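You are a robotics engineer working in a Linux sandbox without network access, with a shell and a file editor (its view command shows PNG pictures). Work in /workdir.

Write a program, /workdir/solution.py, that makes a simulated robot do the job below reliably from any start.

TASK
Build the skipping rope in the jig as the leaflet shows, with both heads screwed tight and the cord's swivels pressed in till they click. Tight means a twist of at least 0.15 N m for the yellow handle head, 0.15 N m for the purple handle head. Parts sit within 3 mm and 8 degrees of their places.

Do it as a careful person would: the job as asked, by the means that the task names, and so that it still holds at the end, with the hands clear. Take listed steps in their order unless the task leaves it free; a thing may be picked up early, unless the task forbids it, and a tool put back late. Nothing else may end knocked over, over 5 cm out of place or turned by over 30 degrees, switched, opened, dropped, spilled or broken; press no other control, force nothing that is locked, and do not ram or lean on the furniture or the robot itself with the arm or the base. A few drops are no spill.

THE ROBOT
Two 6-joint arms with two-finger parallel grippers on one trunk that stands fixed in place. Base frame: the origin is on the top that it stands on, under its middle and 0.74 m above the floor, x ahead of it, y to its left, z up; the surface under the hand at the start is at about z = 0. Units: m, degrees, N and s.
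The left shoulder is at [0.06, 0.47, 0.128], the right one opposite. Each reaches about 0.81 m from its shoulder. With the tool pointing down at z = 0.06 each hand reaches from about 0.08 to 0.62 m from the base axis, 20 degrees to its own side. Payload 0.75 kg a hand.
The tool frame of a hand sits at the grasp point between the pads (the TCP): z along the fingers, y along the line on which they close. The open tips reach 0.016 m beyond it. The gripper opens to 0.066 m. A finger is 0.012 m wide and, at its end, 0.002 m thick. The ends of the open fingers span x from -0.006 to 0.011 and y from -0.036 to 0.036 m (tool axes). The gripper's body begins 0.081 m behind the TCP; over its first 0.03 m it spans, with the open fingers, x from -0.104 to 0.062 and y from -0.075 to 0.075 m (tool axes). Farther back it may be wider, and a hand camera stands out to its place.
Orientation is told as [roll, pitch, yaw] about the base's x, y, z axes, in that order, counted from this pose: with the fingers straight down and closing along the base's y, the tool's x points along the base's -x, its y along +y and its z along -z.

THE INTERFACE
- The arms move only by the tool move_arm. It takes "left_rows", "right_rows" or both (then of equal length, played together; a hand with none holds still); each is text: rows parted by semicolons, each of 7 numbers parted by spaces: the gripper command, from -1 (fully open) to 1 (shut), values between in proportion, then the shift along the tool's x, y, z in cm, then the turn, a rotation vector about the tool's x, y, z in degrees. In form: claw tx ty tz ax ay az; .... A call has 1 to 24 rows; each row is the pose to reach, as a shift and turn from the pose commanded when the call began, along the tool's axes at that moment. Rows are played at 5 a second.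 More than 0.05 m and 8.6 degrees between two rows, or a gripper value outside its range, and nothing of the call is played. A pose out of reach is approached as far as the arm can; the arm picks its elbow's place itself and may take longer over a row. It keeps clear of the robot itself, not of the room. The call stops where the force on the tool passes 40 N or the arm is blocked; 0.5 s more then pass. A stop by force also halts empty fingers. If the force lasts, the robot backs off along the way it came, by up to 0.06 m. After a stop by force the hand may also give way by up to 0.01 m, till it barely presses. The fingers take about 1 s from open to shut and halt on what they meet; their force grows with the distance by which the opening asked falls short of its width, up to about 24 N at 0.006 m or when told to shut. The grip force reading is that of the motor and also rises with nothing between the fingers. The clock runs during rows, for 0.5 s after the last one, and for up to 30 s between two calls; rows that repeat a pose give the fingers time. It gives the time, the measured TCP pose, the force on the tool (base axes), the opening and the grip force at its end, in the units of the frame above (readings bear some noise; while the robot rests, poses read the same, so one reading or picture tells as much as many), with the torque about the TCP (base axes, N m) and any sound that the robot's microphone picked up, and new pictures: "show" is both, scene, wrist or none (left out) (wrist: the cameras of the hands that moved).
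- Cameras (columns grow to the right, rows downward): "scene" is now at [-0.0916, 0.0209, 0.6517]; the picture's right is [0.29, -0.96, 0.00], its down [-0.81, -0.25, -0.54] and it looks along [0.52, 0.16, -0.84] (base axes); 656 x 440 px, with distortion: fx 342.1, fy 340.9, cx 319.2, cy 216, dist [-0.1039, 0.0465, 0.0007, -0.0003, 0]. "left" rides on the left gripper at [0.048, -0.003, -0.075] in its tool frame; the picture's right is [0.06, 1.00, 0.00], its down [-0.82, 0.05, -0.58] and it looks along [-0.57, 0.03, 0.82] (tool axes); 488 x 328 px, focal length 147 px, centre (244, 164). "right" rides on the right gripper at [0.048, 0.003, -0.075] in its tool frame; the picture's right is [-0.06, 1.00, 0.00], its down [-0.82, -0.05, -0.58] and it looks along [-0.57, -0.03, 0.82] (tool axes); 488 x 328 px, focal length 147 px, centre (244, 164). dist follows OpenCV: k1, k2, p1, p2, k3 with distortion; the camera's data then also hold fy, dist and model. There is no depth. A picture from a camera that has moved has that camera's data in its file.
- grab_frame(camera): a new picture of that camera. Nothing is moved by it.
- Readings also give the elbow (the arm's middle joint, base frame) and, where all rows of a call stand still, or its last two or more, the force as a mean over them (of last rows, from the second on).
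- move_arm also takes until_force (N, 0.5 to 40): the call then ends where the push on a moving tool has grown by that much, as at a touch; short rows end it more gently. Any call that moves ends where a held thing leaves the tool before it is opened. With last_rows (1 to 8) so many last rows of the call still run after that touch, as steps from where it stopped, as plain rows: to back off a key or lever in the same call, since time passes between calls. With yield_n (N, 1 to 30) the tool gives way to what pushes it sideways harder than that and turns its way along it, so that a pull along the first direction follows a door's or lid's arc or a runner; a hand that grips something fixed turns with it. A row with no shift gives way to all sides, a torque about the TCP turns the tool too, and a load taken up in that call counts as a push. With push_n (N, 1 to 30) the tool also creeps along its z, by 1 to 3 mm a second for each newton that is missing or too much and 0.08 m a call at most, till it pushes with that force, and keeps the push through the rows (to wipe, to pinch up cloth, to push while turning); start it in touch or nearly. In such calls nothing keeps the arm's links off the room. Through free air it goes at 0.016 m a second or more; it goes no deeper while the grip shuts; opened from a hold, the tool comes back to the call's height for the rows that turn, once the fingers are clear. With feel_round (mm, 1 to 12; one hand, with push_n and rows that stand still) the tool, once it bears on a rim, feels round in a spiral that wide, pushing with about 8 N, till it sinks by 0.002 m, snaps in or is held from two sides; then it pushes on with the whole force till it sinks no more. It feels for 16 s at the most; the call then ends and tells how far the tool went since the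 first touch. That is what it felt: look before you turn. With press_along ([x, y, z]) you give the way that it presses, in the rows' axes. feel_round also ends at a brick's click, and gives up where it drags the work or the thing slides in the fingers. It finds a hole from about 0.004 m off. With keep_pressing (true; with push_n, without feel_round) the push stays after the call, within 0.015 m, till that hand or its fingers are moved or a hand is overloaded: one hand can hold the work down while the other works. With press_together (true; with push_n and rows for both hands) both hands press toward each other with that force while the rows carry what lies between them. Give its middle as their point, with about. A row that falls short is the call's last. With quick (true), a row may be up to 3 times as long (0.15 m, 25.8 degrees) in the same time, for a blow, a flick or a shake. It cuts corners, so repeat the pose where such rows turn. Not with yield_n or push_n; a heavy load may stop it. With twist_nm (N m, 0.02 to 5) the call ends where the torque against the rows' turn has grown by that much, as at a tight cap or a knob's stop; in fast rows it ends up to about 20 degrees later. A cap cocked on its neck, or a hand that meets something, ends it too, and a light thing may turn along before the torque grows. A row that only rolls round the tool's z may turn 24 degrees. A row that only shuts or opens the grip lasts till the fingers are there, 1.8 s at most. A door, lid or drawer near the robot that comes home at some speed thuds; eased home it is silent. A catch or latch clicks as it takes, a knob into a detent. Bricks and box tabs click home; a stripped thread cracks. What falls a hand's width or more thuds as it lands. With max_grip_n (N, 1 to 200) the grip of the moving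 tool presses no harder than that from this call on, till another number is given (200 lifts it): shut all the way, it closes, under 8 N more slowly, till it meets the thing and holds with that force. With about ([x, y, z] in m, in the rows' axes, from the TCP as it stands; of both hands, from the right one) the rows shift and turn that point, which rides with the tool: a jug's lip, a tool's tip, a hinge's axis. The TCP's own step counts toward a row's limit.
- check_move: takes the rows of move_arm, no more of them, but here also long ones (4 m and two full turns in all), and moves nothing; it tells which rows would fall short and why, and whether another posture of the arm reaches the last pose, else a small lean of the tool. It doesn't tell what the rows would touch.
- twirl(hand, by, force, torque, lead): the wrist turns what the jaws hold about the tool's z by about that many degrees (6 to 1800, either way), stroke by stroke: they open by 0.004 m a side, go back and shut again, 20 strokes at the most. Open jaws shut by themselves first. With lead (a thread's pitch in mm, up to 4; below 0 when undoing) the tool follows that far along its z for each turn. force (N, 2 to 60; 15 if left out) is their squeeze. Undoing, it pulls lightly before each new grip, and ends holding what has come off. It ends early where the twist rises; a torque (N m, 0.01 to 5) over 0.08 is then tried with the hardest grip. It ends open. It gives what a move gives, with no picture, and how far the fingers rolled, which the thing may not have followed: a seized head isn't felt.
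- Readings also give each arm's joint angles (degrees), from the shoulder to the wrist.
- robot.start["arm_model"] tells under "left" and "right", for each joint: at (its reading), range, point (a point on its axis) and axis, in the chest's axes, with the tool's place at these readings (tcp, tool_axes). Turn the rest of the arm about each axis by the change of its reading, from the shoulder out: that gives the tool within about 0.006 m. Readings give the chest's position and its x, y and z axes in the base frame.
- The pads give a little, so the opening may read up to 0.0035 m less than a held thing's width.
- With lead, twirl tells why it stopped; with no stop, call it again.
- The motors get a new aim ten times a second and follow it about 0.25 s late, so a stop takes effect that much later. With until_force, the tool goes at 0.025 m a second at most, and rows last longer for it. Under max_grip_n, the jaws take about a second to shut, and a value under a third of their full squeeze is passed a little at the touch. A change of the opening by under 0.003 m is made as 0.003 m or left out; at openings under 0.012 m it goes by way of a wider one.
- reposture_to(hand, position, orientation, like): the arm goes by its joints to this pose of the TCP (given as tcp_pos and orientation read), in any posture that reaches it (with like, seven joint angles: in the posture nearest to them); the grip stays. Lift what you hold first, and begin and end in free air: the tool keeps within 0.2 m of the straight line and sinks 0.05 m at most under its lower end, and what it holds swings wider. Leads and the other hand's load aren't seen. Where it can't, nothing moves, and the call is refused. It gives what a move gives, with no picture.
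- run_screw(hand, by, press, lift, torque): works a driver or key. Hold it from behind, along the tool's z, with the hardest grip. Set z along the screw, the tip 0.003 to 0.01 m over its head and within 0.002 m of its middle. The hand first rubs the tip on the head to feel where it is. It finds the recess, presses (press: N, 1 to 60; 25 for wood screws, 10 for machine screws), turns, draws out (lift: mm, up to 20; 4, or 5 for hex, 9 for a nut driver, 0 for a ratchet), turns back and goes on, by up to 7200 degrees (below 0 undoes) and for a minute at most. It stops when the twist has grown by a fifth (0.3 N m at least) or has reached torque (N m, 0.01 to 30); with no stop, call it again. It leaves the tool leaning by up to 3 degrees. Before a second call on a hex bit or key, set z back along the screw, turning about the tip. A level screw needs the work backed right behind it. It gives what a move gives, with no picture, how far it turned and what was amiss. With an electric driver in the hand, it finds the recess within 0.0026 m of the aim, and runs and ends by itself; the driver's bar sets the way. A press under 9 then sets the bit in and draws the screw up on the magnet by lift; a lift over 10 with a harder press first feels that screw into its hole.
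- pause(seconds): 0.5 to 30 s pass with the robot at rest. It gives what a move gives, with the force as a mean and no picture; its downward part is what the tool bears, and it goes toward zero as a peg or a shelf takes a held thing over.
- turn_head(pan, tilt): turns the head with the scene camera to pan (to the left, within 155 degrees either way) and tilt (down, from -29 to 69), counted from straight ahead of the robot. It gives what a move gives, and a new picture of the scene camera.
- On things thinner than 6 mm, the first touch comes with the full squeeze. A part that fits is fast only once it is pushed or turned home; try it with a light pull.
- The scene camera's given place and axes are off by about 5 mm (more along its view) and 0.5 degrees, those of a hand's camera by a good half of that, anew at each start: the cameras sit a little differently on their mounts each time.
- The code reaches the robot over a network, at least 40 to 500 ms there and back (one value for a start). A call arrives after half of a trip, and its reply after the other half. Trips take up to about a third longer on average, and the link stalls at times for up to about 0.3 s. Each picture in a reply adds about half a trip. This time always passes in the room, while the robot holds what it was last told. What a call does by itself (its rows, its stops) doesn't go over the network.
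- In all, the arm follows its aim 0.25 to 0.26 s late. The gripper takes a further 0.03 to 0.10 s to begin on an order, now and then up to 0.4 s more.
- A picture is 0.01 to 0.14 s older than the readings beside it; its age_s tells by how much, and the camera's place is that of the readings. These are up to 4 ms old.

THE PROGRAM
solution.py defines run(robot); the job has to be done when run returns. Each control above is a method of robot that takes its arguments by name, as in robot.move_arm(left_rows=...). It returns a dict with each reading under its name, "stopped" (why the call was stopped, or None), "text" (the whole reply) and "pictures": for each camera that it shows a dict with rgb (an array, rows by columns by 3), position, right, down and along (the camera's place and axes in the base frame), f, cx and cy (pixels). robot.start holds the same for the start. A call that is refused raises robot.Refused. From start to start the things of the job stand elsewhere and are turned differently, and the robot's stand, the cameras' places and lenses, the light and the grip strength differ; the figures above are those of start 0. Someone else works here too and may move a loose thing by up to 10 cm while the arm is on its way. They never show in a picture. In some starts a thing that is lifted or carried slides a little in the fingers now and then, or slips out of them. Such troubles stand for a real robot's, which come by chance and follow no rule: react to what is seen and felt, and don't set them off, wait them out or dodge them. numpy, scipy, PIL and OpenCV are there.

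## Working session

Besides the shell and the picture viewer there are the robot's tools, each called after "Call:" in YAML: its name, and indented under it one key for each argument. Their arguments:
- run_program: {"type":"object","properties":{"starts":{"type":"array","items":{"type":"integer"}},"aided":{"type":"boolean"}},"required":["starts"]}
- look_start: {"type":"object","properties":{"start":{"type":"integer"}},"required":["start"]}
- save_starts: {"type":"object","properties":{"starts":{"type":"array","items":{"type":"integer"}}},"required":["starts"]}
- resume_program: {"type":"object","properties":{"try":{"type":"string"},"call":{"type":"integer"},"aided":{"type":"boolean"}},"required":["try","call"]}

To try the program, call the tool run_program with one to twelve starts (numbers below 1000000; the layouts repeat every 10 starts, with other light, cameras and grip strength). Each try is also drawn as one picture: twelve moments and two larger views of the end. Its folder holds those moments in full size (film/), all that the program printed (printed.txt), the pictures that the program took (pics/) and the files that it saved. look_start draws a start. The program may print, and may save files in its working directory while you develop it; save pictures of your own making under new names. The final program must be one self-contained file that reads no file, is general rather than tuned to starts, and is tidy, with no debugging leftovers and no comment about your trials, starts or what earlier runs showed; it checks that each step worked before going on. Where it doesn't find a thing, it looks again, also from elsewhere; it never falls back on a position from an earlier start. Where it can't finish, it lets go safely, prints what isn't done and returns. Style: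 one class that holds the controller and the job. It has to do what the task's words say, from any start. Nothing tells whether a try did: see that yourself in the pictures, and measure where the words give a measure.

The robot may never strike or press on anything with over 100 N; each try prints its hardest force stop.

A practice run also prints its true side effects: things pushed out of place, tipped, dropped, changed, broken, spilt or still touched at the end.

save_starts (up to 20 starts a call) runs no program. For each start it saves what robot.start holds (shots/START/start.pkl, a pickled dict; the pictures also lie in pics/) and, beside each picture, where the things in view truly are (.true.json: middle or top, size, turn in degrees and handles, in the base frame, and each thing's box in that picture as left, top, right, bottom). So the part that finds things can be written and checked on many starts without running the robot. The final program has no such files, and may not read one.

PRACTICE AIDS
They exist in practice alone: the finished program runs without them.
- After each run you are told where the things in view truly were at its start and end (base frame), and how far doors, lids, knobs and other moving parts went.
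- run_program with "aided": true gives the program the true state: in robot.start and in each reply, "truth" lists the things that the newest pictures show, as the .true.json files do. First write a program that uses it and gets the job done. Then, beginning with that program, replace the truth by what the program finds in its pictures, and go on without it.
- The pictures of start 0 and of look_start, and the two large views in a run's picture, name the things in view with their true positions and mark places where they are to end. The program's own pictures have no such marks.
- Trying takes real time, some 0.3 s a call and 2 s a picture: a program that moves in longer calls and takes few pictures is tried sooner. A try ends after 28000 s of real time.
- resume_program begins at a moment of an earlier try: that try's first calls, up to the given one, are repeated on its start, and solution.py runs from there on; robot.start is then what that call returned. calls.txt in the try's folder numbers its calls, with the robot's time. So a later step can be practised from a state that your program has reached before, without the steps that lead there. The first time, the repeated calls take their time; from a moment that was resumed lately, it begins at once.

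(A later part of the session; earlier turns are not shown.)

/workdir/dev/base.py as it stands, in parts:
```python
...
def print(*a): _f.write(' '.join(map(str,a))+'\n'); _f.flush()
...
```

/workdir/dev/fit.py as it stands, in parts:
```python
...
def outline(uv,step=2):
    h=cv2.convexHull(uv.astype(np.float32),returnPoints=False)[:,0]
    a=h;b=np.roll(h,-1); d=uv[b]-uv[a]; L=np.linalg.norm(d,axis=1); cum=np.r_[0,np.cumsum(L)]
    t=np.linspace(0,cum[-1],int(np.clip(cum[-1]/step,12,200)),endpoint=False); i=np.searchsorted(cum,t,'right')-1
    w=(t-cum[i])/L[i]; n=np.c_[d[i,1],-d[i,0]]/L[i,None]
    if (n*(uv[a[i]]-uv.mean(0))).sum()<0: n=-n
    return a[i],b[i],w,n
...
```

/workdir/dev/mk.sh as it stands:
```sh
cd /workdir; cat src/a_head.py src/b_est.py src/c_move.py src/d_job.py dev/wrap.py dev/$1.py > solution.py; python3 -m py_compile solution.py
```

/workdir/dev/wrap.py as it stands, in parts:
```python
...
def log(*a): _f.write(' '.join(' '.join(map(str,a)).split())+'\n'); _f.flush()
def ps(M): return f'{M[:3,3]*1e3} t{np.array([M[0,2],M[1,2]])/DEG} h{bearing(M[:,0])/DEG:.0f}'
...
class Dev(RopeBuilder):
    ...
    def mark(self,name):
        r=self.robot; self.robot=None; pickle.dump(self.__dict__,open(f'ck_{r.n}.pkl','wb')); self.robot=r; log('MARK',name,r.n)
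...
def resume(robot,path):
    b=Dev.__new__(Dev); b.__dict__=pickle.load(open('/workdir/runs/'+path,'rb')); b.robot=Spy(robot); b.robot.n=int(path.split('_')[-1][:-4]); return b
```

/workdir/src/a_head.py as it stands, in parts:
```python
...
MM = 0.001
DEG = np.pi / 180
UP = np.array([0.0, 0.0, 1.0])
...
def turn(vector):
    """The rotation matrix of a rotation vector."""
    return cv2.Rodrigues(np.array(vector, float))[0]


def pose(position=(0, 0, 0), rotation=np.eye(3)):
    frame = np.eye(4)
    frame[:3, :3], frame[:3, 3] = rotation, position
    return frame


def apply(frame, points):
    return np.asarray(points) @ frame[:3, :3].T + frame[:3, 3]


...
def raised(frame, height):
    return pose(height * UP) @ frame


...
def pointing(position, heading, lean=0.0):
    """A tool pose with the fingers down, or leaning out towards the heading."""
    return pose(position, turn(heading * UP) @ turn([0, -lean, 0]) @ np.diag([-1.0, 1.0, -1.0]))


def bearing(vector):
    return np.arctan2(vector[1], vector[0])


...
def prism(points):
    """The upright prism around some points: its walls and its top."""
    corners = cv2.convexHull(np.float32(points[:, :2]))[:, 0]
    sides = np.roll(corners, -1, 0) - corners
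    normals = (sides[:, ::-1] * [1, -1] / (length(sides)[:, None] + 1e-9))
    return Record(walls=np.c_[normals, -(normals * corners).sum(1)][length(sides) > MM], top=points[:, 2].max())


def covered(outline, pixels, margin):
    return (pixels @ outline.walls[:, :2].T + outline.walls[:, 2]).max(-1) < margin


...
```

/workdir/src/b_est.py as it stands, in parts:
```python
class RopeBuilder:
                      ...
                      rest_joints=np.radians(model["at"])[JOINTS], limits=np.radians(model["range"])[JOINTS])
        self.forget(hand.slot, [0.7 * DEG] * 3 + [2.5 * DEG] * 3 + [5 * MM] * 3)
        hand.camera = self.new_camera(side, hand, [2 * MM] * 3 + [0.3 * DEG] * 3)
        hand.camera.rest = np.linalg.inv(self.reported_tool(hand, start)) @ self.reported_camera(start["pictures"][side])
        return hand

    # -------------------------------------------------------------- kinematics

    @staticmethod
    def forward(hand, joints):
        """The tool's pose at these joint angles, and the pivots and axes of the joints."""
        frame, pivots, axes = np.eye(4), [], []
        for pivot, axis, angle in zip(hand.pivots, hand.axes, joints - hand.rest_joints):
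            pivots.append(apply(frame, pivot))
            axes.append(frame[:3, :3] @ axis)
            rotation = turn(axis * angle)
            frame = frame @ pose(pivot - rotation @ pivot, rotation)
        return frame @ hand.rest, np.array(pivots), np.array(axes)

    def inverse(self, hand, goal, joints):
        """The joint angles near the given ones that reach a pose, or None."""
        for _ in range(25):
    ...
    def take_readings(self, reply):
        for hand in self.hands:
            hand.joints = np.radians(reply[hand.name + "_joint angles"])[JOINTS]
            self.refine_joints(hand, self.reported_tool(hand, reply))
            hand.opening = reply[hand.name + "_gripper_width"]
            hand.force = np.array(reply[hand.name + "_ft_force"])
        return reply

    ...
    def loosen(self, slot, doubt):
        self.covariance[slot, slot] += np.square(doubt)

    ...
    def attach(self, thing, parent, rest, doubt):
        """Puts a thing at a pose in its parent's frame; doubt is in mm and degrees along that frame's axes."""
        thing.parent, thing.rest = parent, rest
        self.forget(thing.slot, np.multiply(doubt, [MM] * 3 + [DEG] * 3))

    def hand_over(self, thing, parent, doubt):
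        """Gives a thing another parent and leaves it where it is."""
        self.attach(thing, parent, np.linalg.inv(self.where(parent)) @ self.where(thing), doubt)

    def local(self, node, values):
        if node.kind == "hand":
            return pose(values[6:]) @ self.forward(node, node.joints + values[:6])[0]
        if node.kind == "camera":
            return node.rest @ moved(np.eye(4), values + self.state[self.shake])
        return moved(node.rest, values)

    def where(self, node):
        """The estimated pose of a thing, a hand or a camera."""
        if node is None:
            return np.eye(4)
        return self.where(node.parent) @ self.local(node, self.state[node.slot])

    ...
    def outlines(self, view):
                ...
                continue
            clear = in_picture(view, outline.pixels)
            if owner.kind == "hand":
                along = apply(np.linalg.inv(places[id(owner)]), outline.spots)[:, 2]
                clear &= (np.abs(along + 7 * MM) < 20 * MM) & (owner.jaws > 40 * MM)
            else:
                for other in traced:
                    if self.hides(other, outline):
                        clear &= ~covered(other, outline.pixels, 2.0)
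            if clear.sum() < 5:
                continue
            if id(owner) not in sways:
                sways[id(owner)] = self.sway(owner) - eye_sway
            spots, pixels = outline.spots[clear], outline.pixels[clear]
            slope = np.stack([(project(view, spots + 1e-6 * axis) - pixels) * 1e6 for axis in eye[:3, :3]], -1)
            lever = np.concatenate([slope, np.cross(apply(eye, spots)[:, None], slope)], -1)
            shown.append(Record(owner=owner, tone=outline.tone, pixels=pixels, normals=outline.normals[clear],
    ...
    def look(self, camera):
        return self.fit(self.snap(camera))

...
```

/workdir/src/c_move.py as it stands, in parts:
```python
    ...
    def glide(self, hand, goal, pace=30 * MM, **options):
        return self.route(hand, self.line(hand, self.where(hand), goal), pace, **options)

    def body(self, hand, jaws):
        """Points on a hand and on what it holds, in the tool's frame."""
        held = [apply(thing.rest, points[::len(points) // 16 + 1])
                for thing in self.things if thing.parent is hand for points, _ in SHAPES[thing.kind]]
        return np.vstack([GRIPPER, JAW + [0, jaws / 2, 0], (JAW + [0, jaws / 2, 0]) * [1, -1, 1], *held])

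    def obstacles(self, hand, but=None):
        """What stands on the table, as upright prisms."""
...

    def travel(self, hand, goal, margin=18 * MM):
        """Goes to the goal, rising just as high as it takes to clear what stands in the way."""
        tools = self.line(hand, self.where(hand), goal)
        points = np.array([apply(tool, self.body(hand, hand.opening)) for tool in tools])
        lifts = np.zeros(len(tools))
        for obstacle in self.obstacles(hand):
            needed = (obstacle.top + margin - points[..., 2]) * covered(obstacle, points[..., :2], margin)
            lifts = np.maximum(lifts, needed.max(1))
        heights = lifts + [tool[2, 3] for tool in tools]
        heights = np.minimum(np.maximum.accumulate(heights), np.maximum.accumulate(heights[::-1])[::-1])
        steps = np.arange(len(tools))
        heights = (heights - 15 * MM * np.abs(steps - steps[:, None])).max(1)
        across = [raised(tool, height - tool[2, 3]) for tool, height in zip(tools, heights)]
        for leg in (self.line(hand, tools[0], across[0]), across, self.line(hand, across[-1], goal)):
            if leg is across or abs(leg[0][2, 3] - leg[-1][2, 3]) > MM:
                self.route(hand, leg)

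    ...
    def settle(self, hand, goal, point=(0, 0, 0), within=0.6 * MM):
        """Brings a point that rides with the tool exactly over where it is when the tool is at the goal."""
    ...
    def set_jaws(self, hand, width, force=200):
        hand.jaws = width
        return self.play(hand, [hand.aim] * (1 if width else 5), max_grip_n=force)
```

View /workdir/v/a.png

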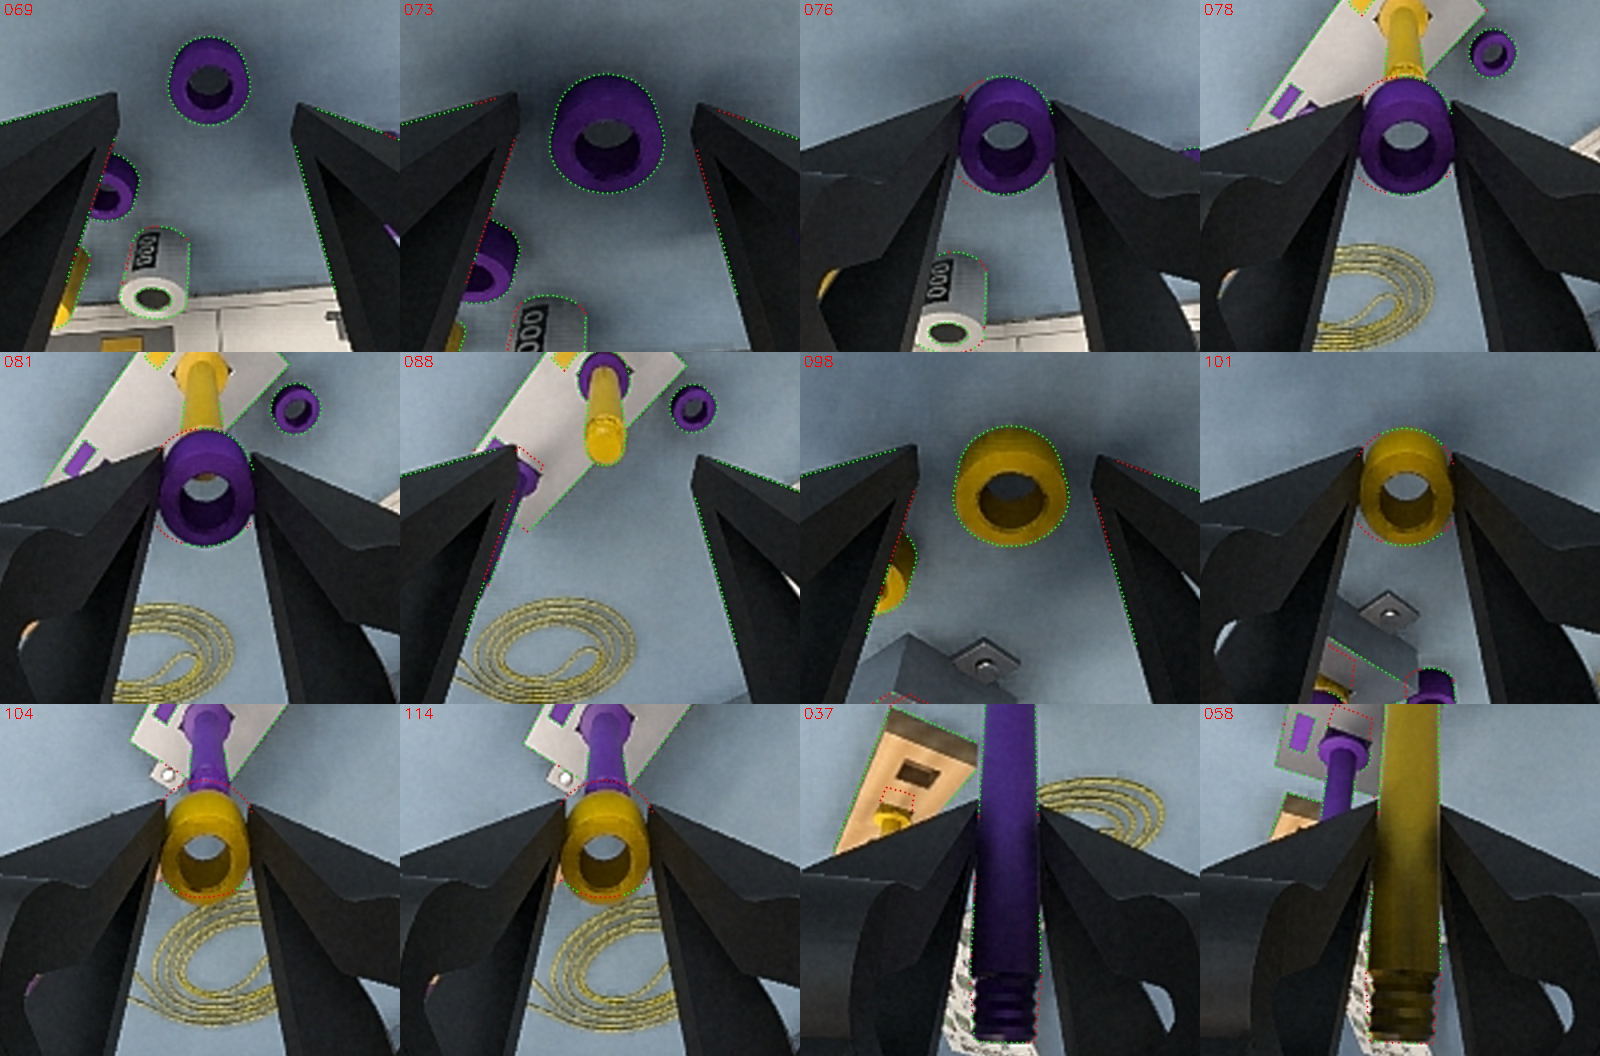

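```bash
cd /workdir && grep -n "max_grip_n': [48]" -A2 runs/008_start18/rc.txt | cut -c1-170; ls runs/008_start18/pics | head -70 | tr '\n' ' '; cat > dev/raw.py <<'E'
import sys,pickle,cv2,numpy as np
# usage: raw.py out cols scale x0,y0,x1,y1 run n n n
a=sys.argv[1:]; out,cols,sc=a[0],int(a[1]),float(a[2]); c=list(map(int,a[3].split(','))); ims=[]
for n in a[5:]:
    v=pickle.load(open(f'runs/{a[4]}/ov/{int(n):03d}.pkl','rb'))[1]
    im=(np.clip(v.image[c[1]:c[3],c[0]:c[2],::-1].astype(np.float32)/255,0,1)**.7*255).astype(np.uint8)
    im=cv2.resize(im,None,fx=sc,fy=sc,interpolation=cv2.INTER_CUBIC); cv2.putText(im,n,(3,14),0,.5,(0,0,255),1); ims.append(im)
while len(ims)%cols: ims.append(0*ims[0])
cv2.imwrite(out,np.vstack([np.hstack(ims[i:i+cols]) for i in range(0,len(ims),cols)]))
E
python3 dev/raw.py v/a.png 3 7 208,115,280,185 008_start18 73 76 81 98 101 104
```

```text
36:74 134.7 move_arm left {'max_grip_n': 4} [0.3329, 0.4086, 0.0184] F[-0.7, 0.5, 2.4] M[-0.03, -0.01, 0.01] w0.0243 g5.0 
37-75 136.3 move_arm left {} [0.3316, 0.409, 0.0466] F[0.0, -0.4, -1.7] M[-0.01, -0.07, -0.02] w0.0242 g4.3 
38-77 140.6 move_arm left {} [0.2897, 0.1939, 0.1797] F[-1.5, 1.5, -1.2] M[-0.03, -0.07, -0.01] w0.0242 g5.0 
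--
53:99 169.6 move_arm left {'max_grip_n': 8} [0.2264, 0.3111, 0.0192] F[1.1, -1.5, -0.6] M[-0.03, 0.03, -0.02] w0.0248 g6.7 
54-100 171.3 move_arm left {} [0.2244, 0.3111, 0.0487] F[1.2, -1.1, -2.3] M[-0.06, -0.1, -0.03] w0.0247 g5.9 
55-102 173.0 move_arm left {} [0.224, 0.31, 0.0839] F[-0.8, -0.1, -1.3] M[-0.03, -0.04, 0.01] w0.0247 g5.8 
034_scene.json 034_scene.png 038_left.json 038_left.png 043_left.json 043_left.png 047_left.json 047_left.png 049_scene.json 049_scene.png 059_left.json 059_left.png 064_left.json 064_left.png 069_left.json 069_left.png 074_left.json 074_left.png 075_scene.json 075_scene.png 083_left.json 083_left.png 087_left.json 087_left.png 091_left.json 091_left.png 095_left.json 095_left.png 097_left.json 097_left.png 101_left.json 101_left.png 102_scene.json 102_scene.png 109_left.json 109_left.png 110_scene.json 110_scene.png 114_left.json 114_left.png 120_left.json 120_left.png 123_left.json 123_left.png 127_left.json 127_left.png 138_left.json 138_left.png 139_scene.json 139_scene.png 146_left.json 146_left.png 147_scene.json 147_scene.png 
```

View /workdir/v/a.png

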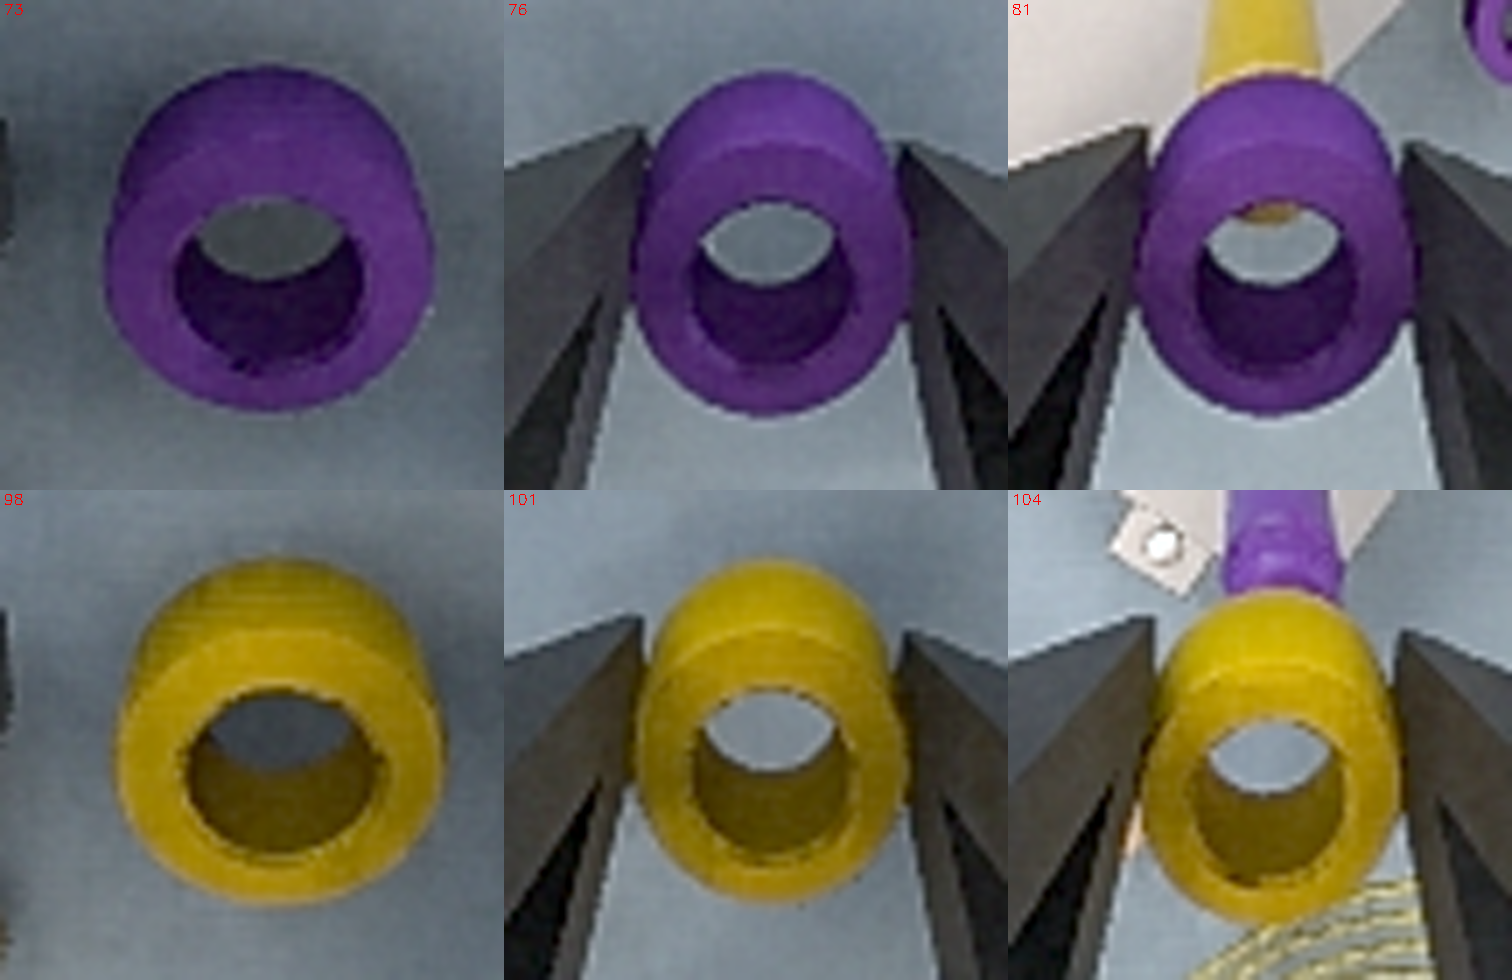

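```bash
cd /workdir && head -3 runs/008_start18/calls.txt; tail -2 runs/008_start18/calls.txt
cat > dev/x3.py <<'E'
def tr(b,*names):
    T=b.robot.truth; T=T['things'] if isinstance(T,dict) else T
    for t in T:
        if any(n in t['name'] for n in names): log('   TRUE',{k:v for k,v in t.items() if k not in('box','size')})
def run(robot):
    b=resume(robot,'008_start18/ck_66.pkl'); L=b.left; R=b.right
    rel=lambda t:b.local(t,b.state[t.slot])
    J=b.where(b.jig)[:3,3]; d=bearing(J-R.pivots[0])
    b.travel(R,pointing(J+turn(d*UP)@(-.19,0,.17),d,25*DEG))
    for col in ('yellow','purple'):
        head=[t for t in b.things if t.name==col+' head'][0]; core=b.core[col]
        az=bearing(b.where(head)[:3,3]-L.pivots[0])
        g=lambda:pointing(apply(b.where(head),[0,0,.026]),az)
        b.set_jaws(L,.05); b.travel(L,raised(g(),.045)); b.look(L.camera)
        b.glide(L,g(),pace=.015); b.settle(L,g()); b.look(L.camera)
        b.set_jaws(L,0); log('grip',L.opening); b.hand_over(head,L,[1,1,1,2,2,0]); log('in hand',ps(rel(head)))
        b.glide(L,raised(b.where(L),.03),pace=.015); b.look(L.camera); log('in hand',ps(rel(head)))
        def goal(h):
            p=apply(b.where(core),[0,0,.137+h]); T=pointing(p,bearing(p-L.pivots[0])); return T@pose(-rel(head)[:3,3])
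        b.travel(L,goal(.02)); b.loosen(head.slot,[.002,0,.004,0,5*DEG,0]); b.look(L.camera); log('in hand',ps(rel(head)),'core',ps(rel(core))); b.look(R.camera); log('in hand',ps(rel(head)),'core',ps(rel(core)))
        b.glide(L,goal(.003),pace=.01); b.settle(L,goal(.003),rel(head)[:3,3]); b.look(L.camera); b.look(R.camera); tr(b,col+' handle')
        for h in (-.003,-.008):
            b.glide(L,goal(h),pace=.004); log('on',h,ps(np.linalg.inv(b.where(core))@b.where(head)),L.force)
        b.look(R.camera); tr(b,col+' handle')
        for k in range(4):
            o=b.take_readings(b.robot.twirl(hand='left',by=540 if col=='yellow' else 1800,force=15,torque=.22,lead=2.5)); L.aim=L.joints; L.jaws=L.opening
            log('tool',ps(np.linalg.inv(b.where(core))@b.where(L)))
            b.attach(head,core,pose((0,0,.130)),[.5,.5,4,2,2,0]); b.look(R.camera); log('head',ps(rel(head))); tr(b,col+' handle')
            if o['stopped']: break
        b.set_jaws(L,.05); b.glide(L,raised(b.where(L),.06)); b.look(L.camera); log('head',ps(rel(head)),'core',ps(rel(core))); tr(b,col+' handle')
    b.mark('heads')
E
sh dev/mk.sh x3
```

```text
1 2.0 s move_arm
2 3.6 s move_arm
3 6.7 s move_arm
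121 200.5 s grab_frame
122 200.9 s grab_frame
```

Call:
resume_program:
  try: "008_start18"
  call: 66
  aided: true

```text
start 18: the program ran to its end; ended at 528 s after 72 calls; force stops 0; side effects: none; picture: runs/009_start18/film.png
truly, at the start (base frame, m): yellow handle core middle [0.292, -0.102, 0.072], turned -92.0 degrees; purple handle core middle [0.294, -0.042, 0.072], turned -92.0 degrees; purple foam ring middle [0.195, 0.508, 0.009], turned -107.0 degrees; yellow foam ring middle [0.266, 0.476, 0.009], turned -101.0 degrees; purple foam ring middle [0.179, 0.195, 0.009], turned -50.0 degrees; yellow foam ring middle [0.217, 0.251, 0.009], turned -61.0 degrees; yellow foam ring middle [0.226, 0.305, 0.009], turned -107.0 degrees; purple foam ring middle [0.334, 0.406, 0.009], turned -89.0 degrees; yellow foam ring middle [0.291, 0.603, 0.009], turned -103.0 degrees; purple foam ring middle [0.352, 0.209, 0.009], turned -82.0 degrees; yellow foam ring middle [0.319, 0.533, 0.009], turned -82.0 degrees; purple foam ring middle [0.375, 0.349, 0.009], turned -68.0 degrees; skip counter middle [0.428, 0.362, 0.017], turned -85.0 degrees; yellow handle head middle [0.425, 0.303, 0.019], turned -85.0 degrees; yellow swivel middle [0.29, -0.162, 0.026], turned -92.0 degrees; purple handle head middle [0.388, 0.475, 0.019], turned -81.0 degrees
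truly, at the end (base frame, m): yellow handle core middle [0.288, 0.188, 0.076], turned -90.0 degrees; purple handle core middle [0.288, 0.092, 0.076], turned -90.0 degrees; purple foam ring middle [0.195, 0.508, 0.009], turned -107.0 degrees; yellow foam ring middle [0.266, 0.476, 0.009], turned -101.0 degrees; purple foam ring middle [0.179, 0.195, 0.009], turned -50.0 degrees; yellow foam ring middle [0.217, 0.251, 0.009], turned -61.0 degrees; yellow foam ring middle [0.226, 0.305, 0.009], turned -107.0 degrees; purple foam ring middle [0.334, 0.406, 0.009], turned -89.0 degrees; yellow foam ring middle [0.291, 0.603, 0.009], turned -103.0 degrees; purple foam ring middle [0.352, 0.209, 0.009], turned -82.0 degrees; yellow foam ring middle [0.319, 0.533, 0.009], turned -82.0 degrees; purple foam ring middle [0.375, 0.349, 0.009], turned -68.0 degrees; skip counter middle [0.428, 0.362, 0.017], turned -85.0 degrees; yellow handle head middle [0.289, 0.189, 0.15], turned -117.0 degrees; yellow swivel middle [0.29, -0.161, 0.026], turned -92.0 degrees; purple handle head middle [0.288, 0.092, 0.153], turned -130.0 degrees
```

```bash
cd /workdir && cat runs/009_start18/out.txt | grep -v "handle core" | cut -c1-420
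```

```text
look 71 left
settle 5 calls err [-0.3 -0.1 -0.7] [-0.1 0.3 -0.2]
look 78 left cou:0.5
grip 0.0308
in hand [-1.2 1. 25.5] t[ 0.5 -0.4] h155
look 81 left yhea:0.9
in hand [ 0.2 0.4 25.1] t[-0.4 0. ] h155
look 84 left yhea:0.9
in hand [ 0.2 0.2 26.2] t[-3.8 0.1] h155 core [-48. 0.1 7.4] t[0. 0.] h-0
look 85 right yhea:0.8
in hand [ 0.6 0.1 24.8] t[-1.5 0.2] h155 core [-48. 0.1 7.3] t[0. 0.] h-0
settle 5 calls err [0.4 0.1 0.2] [ 0.2 -0. -0.4]
look 92 left yhea:0.8
look 93 right yhea:0.8
TRUE {'name': 'yellow handle head', 'centre': [0.289, 0.186, 0.167], 'yaw': -113.0, 'tilt': 0, 'foot_top_z': [0.148, 0.186]}
on -0.003 [ 1.5 1.4 136.9] t[0.4 0.5] h64 [ 1.4 -1.3 5.7]
on -0.008 [ 0.4 0.8 128.5] t[0.5 0.6] h63 [ 1.2 -1. 2.5]
look 96 right yhea:0.3 phea:0.4
TRUE {'name': 'yellow handle head', 'centre': [0.291, 0.184, 0.155], 'yaw': -123.0, 'tilt': 24, 'foot_top_z': [0.129, 0.181]}
> 97 203.8 twirl left {'by': 540, 'force': 15, 'torque': 0.22, 'lead': 2.5} [0.2916, 0.19, 0.1572] F[-0.1, -1.1, -0.2] M[-0.03, 0.0, 0.03] w0.0472 g0.0 ['fingers rolled: 540.0', 'strokes: 5']
tool [ 2.8 1.5 150.1] t[-0.8 -0.9] h-140
look 98 right
head [ -0. -0. 125.6] t[0.6 2.6] h-0
TRUE {'name': 'yellow handle head', 'centre': [0.287, 0.189, 0.15], 'yaw': 56.0, 'tilt': 1, 'foot_top_z': [0.131, 0.17]}
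> 99 246.1 twirl left {'by': 540, 'force': 15, 'torque': 0.22, 'lead': 2.5} [0.2904, 0.1887, 0.1572] F[0.3, -1.3, 0.8] M[0.03, 0.09, 0.01] w0.0471 g0.1 ['fingers rolled: 540.0', 'strokes: 5']
tool [ 4.1 0.3 150.1] t[-0.6 -0.9] h-138
look 100 right
head [ -0. -0. 125.3] t[0.4 1.4] h-0
TRUE {'name': 'yellow handle head', 'centre': [0.288, 0.189, 0.15], 'yaw': -119.0, 'tilt': 3, 'foot_top_z': [0.13, 0.17]}
> 101 288.5 twirl left {'by': 540, 'force': 15, 'torque': 0.22, 'lead': 2.5} [0.2897, 0.1878, 0.1579] F[0.4, 0.6, 0.4] M[0.04, 0.03, -0.03] w0.0471 g0.1 ['fingers rolled: 540.0', 'strokes: 5']
tool [ 5. -0.4 150.8] t[-0.5 -1.2] h-137
look 102 right
head [ -0. -0. 126.] t[0.3 0.3] h-0
TRUE {'name': 'yellow handle head', 'centre': [0.288, 0.189, 0.15], 'yaw': 62.0, 'tilt': 3, 'foot_top_z': [0.13, 0.17]}
> 103 331.4 twirl left {'by': 540, 'force': 15, 'torque': 0.22, 'lead': 2.5} [0.292, 0.1876, 0.1569] F[-0.1, -0.1, 1.0] M[0.04, 0.09, 0.0] w0.0471 g0.1 ['fingers rolled: 540.0', 'strokes: 5']
tool [ 5. 1.9 149.8] t[-0.5 -1.5] h-136
look 104 right
head [ 0. 0.1 126.5] t[0.6 1.7] h-0
TRUE {'name': 'yellow handle head', 'centre': [0.289, 0.189, 0.15], 'yaw': -117.0, 'tilt': 3, 'foot_top_z': [0.13, 0.17]}
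look 107 left
head [ -0.6 -0.1 124.7] t[-2.6 1.4] h0 core [-47.9 0.1 7.4] t[-0.2 -0.1] h-0
TRUE {'name': 'yellow handle head', 'centre': [0.289, 0.189, 0.15], 'yaw': -117.0, 'tilt': 3, 'foot_top_z': [0.13, 0.17]}
look 111 left
settle 2 calls err [-0.4 -0. -0.5] [-0.2 0.1 0.1]
look 115 left
grip 0.0306
in hand [ 0.7 0.4 25.4] t[-0.1 -0.2] h-179
look 118 left phea:0.9
in hand [ 0.3 0.1 25.6] t[0.4 0. ] h-179
look 121 left phea:0.9
in hand [-0.1 0.1 26.1] t[-1.1 0. ] h-179 core [48.2 0.3 7.6] t[-0. -0.1] h-0
look 122 right phea:0.8
in hand [-0. 0.1 25.1] t[ 0.6 -0. ] h-179 core [48.2 0.4 7.6] t[-0.1 -0.1] h-0
settle 1 calls err [0.1 0.3 0.4] [0. 0.1 0.2]
look 125 left phea:0.8
look 126 right phea:0.8
TRUE {'name': 'purple handle head', 'centre': [0.288, 0.091, 0.167], 'yaw': -129.0, 'tilt': 0, 'foot_top_z': [0.148, 0.186]}
on -0.003 [ 0.4 0.9 137.2] t[-0.7 0. ] h30 [ 1.5 -2.1 0.9]
on -0.008 [ 2.4 1.5 135. ] t[-1.2 -0.5] h30 [-0.2 -1. 14.6]
look 129 right pcor:0.5 phea:0.5
TRUE {'name': 'purple handle head', 'centre': [0.29, 0.088, 0.162], 'yaw': -129.0, 'tilt': 1, 'foot_top_z': [0.142, 0.181]}
> 130 436.5 twirl left {'by': 1800, 'force': 15, 'torque': 0.22, 'lead': 2.5} [0.2943, 0.0976, 0.1375] F[1.5, -1.2, 0.6] M[0.04, 0.04, 0.04] w0.066 g0.2 ['fingers rolled: 185.0', 'strokes: 5']
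tool [ -0.3 3.3 130.6] t[-1. 0.1] h60
look 131 right pcor:0.4
head [ 0. 0. 130.] t[0. 0.] h0
TRUE {'name': 'purple handle head', 'centre': [0.288, 0.092, 0.16], 'yaw': 41.0, 'tilt': 0, 'foot_top_z': [0.141, 0.179]}
> 132 500.9 twirl left {'by': 1800, 'force': 15, 'torque': 0.22, 'lead': 2.5} [0.2906, 0.1001, 0.1328] F[-0.4, 1.7, -1.7] M[-0.06, 0.03, -0.03] w0.0403 g0.0 ['fingers rolled: 900.0', 'strokes: 6']
tool [ -2.8 -0.5 125.8] t[-1.8 -0.4] h62
look 133 right pcor:0.6
head [ 0. 0. 130.] t[0. 0.] h0
TRUE {'name': 'purple handle head', 'centre': [0.288, 0.092, 0.153], 'yaw': -130.0, 'tilt': 0, 'foot_top_z': [0.134, 0.172]}
> 134 524.4 twirl left {'by': 1800, 'force': 15, 'torque': 0.22, 'lead': 2.5} [0.2917, 0.0993, 0.1353] F[-1.0, 0.6, -0.5] M[-0.06, 0.0, -0.01] w0.0436 g0.1 ['fingers rolled: 26.0', 'strokes: 2', 'stopped: the twist at the wrist rose to the torque asked for']
tool [ -2. 0.7 128.3] t[-1.7 -0.3] h-153
look 135 right pcor:0.6 phea:0.5
head [ 0.1 0.1 127.7] t[-0.1 -0.7] h-0
TRUE {'name': 'purple handle head', 'centre': [0.288, 0.092, 0.153], 'yaw': -130.0, 'tilt': 0, 'foot_top_z': [0.134, 0.172]}
look 138 left
head [ -0.8 -0.4 127. ] t[0.9 0.6] h-0 core [48.3 0.4 7.5] t[-0.1 -0.2] h-0
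TRUE {'name': 'purple handle head', 'centre': [0.288, 0.092, 0.153], 'yaw': -130.0, 'tilt': 0, 'foot_top_z': [0.134, 0.172]}
MARK heads 138
```

```bash
cd /workdir && python3 dev/raw.py v/a.png 4 3 180,130,310,270 009_start18 93 96 98 104 126 129 131 135;  python3 dev/raw.py v/b.png 4 3 180,70,310,220 009_start18 84 92 107 138; python3 -c "
import cv2,numpy as np
cv2.imwrite('v/a.png',np.vstack([cv2.imread('v/a.png'),cv2.imread('v/b.png')]))"
```

```text
(no output)
```

View /workdir/v/a.png

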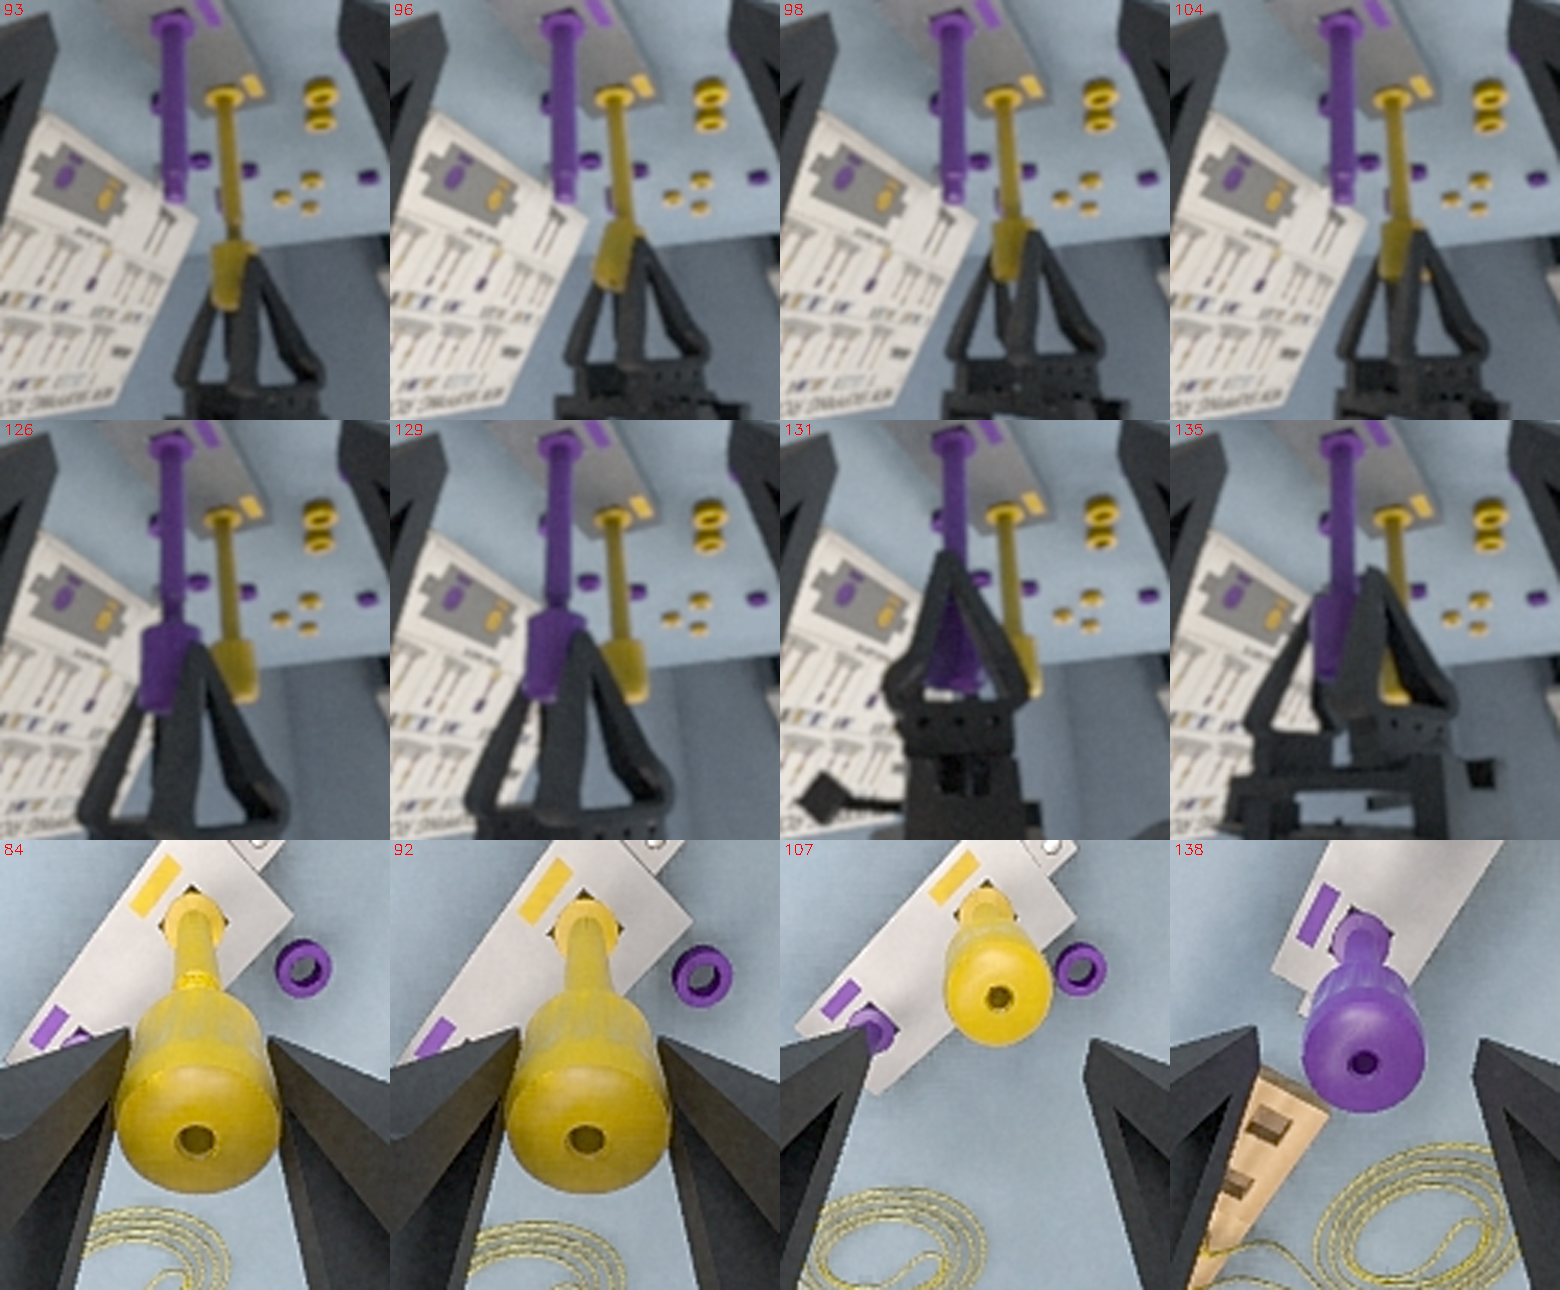

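```bash
cd /workdir && grep "handle core" runs/009_start18/out.txt | cut -c1-120 | sed -n '1,2p;8,9p'; python3 - <<'E'
import json
for i in (0,8):
  for t in json.load(open(f'/workdir/shots/{i}/pics/000_scene.true.json'))['things']:
    if 'ring' not in t['name'] and 'purple h' not in t['name']: print(t['name'],t['size'],t['yaw'],t['foot_top_z'],{k:v for k,v in t.items() if k not in('name','size','yaw','foot_top_z','centre','box','tilt')})
p='/workdir/src/c_move.py'; s=open(p).read()
s=s.replace('''    def travel(''','''    @staticmethod
    def room(points, obstacles):
        """The least distance between points and obstacles."""
        return min(np.maximum(outside(obstacle, points[:, :2]), points[:, 2] - obstacle.top).min() for obstacle in obstacles)

    def travel(''')
s=s.replace("covered(obstacle, points[..., :2], margin)","(outside(obstacle, points[..., :2]) < margin)")
open(p,'w').write(s)
p='/workdir/src/a_head.py'; s=open(p).read()
s=s.replace('''def covered(outline, pixels, margin):
    return (pixels @ outline.walls[:, :2].T + outline.walls[:, 2]).max(-1) < margin''','''def outside(polygon, points):
    """How far points lie beyond the walls of an outline or a prism."""
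    return (points @ polygon.walls[:, :2].T + polygon.walls[:, 2]).max(-1)''')
open(p,'w').write(s)
p='/workdir/src/b_est.py'; s=open(p).read()
s=s.replace("clear &= ~covered(other, outline.pixels, 2.0)","clear &= outside(other, outline.pixels) > 2")
open(p,'w').write(s)
p='/workdir/dev/wrap.py'; s=open(p).read()
s+='''def tr(b,*names):
    T=b.robot.truth
    if not T: return
    for t in (T['things'] if isinstance(T,dict) else T):
        if any(n in t['name'] for n in names): log('   TRUE',t['name'],t['centre'],'yaw',t['yaw'],'tilt',t['tilt'],t['foot_top_z'])
'''
open(p,'w').write(s)
E
cat > dev/x4.py <<'E'
def run(robot):
    b=resume(robot,'009_start18/ck_138.pkl'); L=b.left; R=b.right
    rel=lambda t:b.local(t,b.state[t.slot]); T={t.name:t for t in b.things}
    J=b.where(b.jig)[:3,3]; d=bearing(J-R.pivots[0])
    head=T['yellow head']; p=apply(b.where(head),[0,0,.021]); az=bearing(p-L.pivots[0])
    b.glide(L,pointing(p,az)); b.settle(L,pointing(p,az)); b.set_jaws(L,0); b.hand_over(head,L,[1,1,1,3,3,0]); b.glide(L,raised(b.where(L),.05),pace=.006); b.look(L.camera); tr(b,'yellow handle')
    M=np.array([.2,.02,.28])
    b.glide(R,pointing(M+(-.01,-.06,-.04),75*DEG,40*DEG)); b.travel(L,pointing(M+(0,.03,0),-72*DEG,45*DEG)); b.look(R.camera)
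    b.glide(R,pointing((.25,-.3,.25),.5))
    b.travel(L,pointing((.29,.33,.03),-.5)); b.glide(L,pointing((.29,.33,.021),-.5),pace=.005); b.set_jaws(L,.066); b.attach(head,None,pose(b.where(head)[:3,3]*(1,1,0)),[2,2,0,0,0,0])
    def views(t,h,specs):
        p=apply(b.where(t),[0,0,h]); az=bearing(p-L.pivots[0]); log('views',t.name)
        for dh,lean,back in specs:
            g=pointing(p,az+dh*DEG,lean*DEG)@pose((0,0,-back*MM)); r=b.room(apply(g,b.body(L,.066)),b.obstacles(L))
            if r<.004: log('skip',dh,lean,back,r); continue
            b.travel(L,g,margin=.003); b.look(L.camera)
    views(head,.03,[(0,0,0),(90,0,0),(-90,0,0),(0,0,40),(0,25,0)])
    b.glide(L,raised(b.where(L),.08))
    views(T['yellow core'],.137,[(0,0,40),(0,0,0),(90,0,0),(-90,0,0),(0,0,-25),(0,25,0),(20,25,0),(0,45,0),(20,45,0),(0,45,-10),(0,45,40)])
    views(T['purple head'],.035,[(20,40,30),(20,40,0),(0,25,0),(0,0,0),(90,0,0),(-90,0,0),(0,0,40)])
    views(T['counter'],.03,[(0,15,40),(0,25,0),(0,0,0),(50,0,0),(-50,0,0)])
    b.glide(L,raised(b.where(L),.08))
    views(T['yellow swivel'],.025,[(0,35,50),(0,35,0)])
    b.mark('views')
E
sh dev/mk.sh x4
```

```text
TRUE {'name': 'yellow handle core', 'centre': [0.288, 0.188, 0.076], 'yaw': -90.0, 'tilt': 0, 'foot_top_z': [0.008, 0.14
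TRUE {'name': 'yellow handle core', 'centre': [0.288, 0.189, 0.076], 'yaw': -90.0, 'tilt': 1, 'foot_top_z': [0.008, 0.14
TRUE {'name': 'purple handle core', 'centre': [0.288, 0.092, 0.076], 'yaw': -89.0, 'tilt': 0, 'foot_top_z': [0.008, 0.14
TRUE {'name': 'purple handle core', 'centre': [0.289, 0.09, 0.076], 'yaw': -90.0, 'tilt': 2, 'foot_top_z': [0.007, 0.145
yellow handle core [0.03, 0.03, 0.137] -57.0 [0.004, 0.141] {}
skip counter [0.034, 0.032, 0.034] -67.0 [0.0, 0.034] {}
yellow handle head [0.032, 0.03, 0.038] -94.0 [0.0, 0.038] {}
yellow swivel [0.017, 0.017, 0.03] -57.0 [0.011, 0.041] {}
yellow handle core [0.03, 0.03, 0.137] -92.0 [0.004, 0.141] {}
skip counter [0.034, 0.032, 0.034] -85.0 [0.0, 0.034] {}
yellow handle head [0.032, 0.03, 0.038] -85.0 [0.0, 0.038] {}
yellow swivel [0.017, 0.017, 0.03] -92.0 [0.011, 0.041] {}
```

Call:
resume_program:
  try: "009_start18"
  call: 138
  aided: true

```text
start 18: the program crashed; ended at 335 s after 2 calls; force stops 0; side effects: none; picture: runs/010_start18/film.png
truly, at the start (base frame, m): yellow handle core middle [0.292, -0.102, 0.072], turned -92.0 degrees; purple handle core middle [0.294, -0.042, 0.072], turned -92.0 degrees; purple foam ring middle [0.195, 0.508, 0.009], turned -107.0 degrees; yellow foam ring middle [0.266, 0.476, 0.009], turned -101.0 degrees; purple foam ring middle [0.179, 0.195, 0.009], turned -50.0 degrees; yellow foam ring middle [0.217, 0.251, 0.009], turned -61.0 degrees; yellow foam ring middle [0.226, 0.305, 0.009], turned -107.0 degrees; purple foam ring middle [0.334, 0.406, 0.009], turned -89.0 degrees; yellow foam ring middle [0.291, 0.603, 0.009], turned -103.0 degrees; purple foam ring middle [0.352, 0.209, 0.009], turned -82.0 degrees; yellow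 foam ring middle [0.319, 0.533, 0.009], turned -82.0 degrees; purple foam ring middle [0.375, 0.349, 0.009], turned -68.0 degrees; skip counter middle [0.428, 0.362, 0.017], turned -85.0 degrees; yellow handle head middle [0.425, 0.303, 0.019], turned -85.0 degrees; yellow swivel middle [0.29, -0.162, 0.026], turned -92.0 degrees; purple handle head middle [0.388, 0.475, 0.019], turned -81.0 degrees
truly, at the end (base frame, m): yellow handle core middle [0.288, 0.188, 0.076], turned -88.0 degrees; purple handle core middle [0.288, 0.092, 0.076], turned -89.0 degrees; purple foam ring middle [0.195, 0.508, 0.009], turned -107.0 degrees; yellow foam ring middle [0.266, 0.476, 0.009], turned -101.0 degrees; purple foam ring middle [0.179, 0.195, 0.009], turned -50.0 degrees; yellow foam ring middle [0.217, 0.251, 0.009], turned -61.0 degrees; yellow foam ring middle [0.226, 0.305, 0.009], turned -107.0 degrees; purple foam ring middle [0.334, 0.406, 0.009], turned -89.0 degrees; yellow foam ring middle [0.291, 0.603, 0.009], turned -103.0 degrees; purple foam ring middle [0.352, 0.209, 0.009], turned -82.0 degrees; yellow foam ring middle [0.319, 0.533, 0.009], turned -82.0 degrees; purple foam ring middle [0.375, 0.349, 0.009], turned -68.0 degrees; skip counter middle [0.428, 0.362, 0.017], turned -85.0 degrees; yellow handle head middle [0.288, 0.188, 0.153], turned -123.0 degrees; yellow swivel middle [0.29, -0.161, 0.026], turned -92.0 degrees; purple handle head middle [0.388, 0.475, 0.019], turned -81.0 degrees
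Traceback (most recent call last):
  File "solution.py", line 766, in run
    b.glide(L,pointing(p,az)); b.settle(L,pointing(p,az)); b.set_jaws(L,0); b.hand_over(head,L,[1,1,1,3,3,0]); b.glide(L,raised(b.where(L),.05),pace=.006); b.look(L.camera); tr(b,'yellow handle')
                               ~~~~~~~~^^^^^^^^^^^^^^^^^^
  File "solution.py", line 745, in settle
    n=self.robot.n; r=super().settle(hand,goal,point,*a,**k)
                      ~~~~~~~~~~~~~~^^^^^^^^^^^^^^^^^^^^^^^^
  File "solution.py", line 673, in settle
    self.nudge(hand, change)
    ~~~~~~~~~~^^^^^^^^^^^^^^
  File "solution.py", line 653, in nudge
    self.play(hand, [before + lead + share * change * np.abs(way) for share in (0.2, 0.6, 1)])
    ~~~~~~~~~^^^^^^^^^^^^^^^^^^^^^^^^^^^^^^^^^^^^^^^^^^^^^^^^^^^^^^^^^^^^^^^^^^^^^^^^^^^^^^^^^
  File "solution.py", line 561, in play
    reply = self.take_readings(self.robot.move_arm(**{hand.name + "_rows": ";".join(rows)}, **options))
                               ~~~~~~~~~~~~~~~~~~~^^^^^^^^^^^^^^^^^^^^^^^^^^^^^^^^^^^^^^^^^^^^^^^^^^^^
  File "solution.py", line 722, in call
    o=getattr(s.r,name)(**k); s.n+=1
Refused: row 1 steps farther than a row can; nothing moved
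```

```bash
cd /workdir && cat > dev/x4.py <<'E'
def run(robot):
    b=resume(robot,'008_start18/ck_66.pkl'); L=b.left; R=b.right
    rel=lambda t:b.local(t,b.state[t.slot]); T={t.name:t for t in b.things}
    def views(t,h,specs):
        p=apply(b.where(t),[0,0,h]); az=bearing(p-L.pivots[0]); log('views',t.name)
        for dh,lean,back in specs:
            g=pointing(p,az+dh*DEG,lean*DEG)@pose((0,0,-back*MM)); r=b.room(apply(g,b.body(L,.066)),b.obstacles(L))
            if r<.004: log('skip',dh,lean,back,r); continue
            b.travel(L,g,margin=.003); b.look(L.camera)
        b.glide(L,raised(b.where(L),.06))
    b.set_jaws(L,.066)
    views(T['yellow core'],.137,[(0,0,40),(0,0,0),(90,0,0),(-90,0,0),(0,0,-25),(0,25,0),(20,25,0),(0,45,0),(20,45,0),(0,45,-10),(0,45,40)])
    views(T['yellow swivel'],.025,[(0,38,50),(0,38,0),(0,38,80)])
    views(T['counter'],.03,[(0,15,40),(0,25,0),(0,0,0),(40,0,0),(-40,0,0)])
    head=T['yellow head']
    views(head,.03,[(0,0,40),(0,25,0),(60,0,0),(-60,0,0),(0,0,0)])
    p=apply(b.where(head),[0,0,.021]); az=bearing(p-L.pivots[0])
    b.glide(L,pointing(p,az)); b.settle(L,pointing(p,az)); b.set_jaws(L,0); b.hand_over(head,L,[1,1,1,3,3,0]); b.glide(L,raised(b.where(L),.05),pace=.006); b.look(L.camera); tr(b,'yellow handle')
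    M=np.array([.25,.0,.28])
    b.travel(L,pointing(M+(0,.03,0),-68*DEG,45*DEG)); b.travel(R,pointing(M+(-.01,-.06,-.04),70*DEG,40*DEG)); b.look(R.camera); b.look(b.overview)
    b.mark('views')
E
sh dev/mk.sh x4
```

```text
(no output)
```

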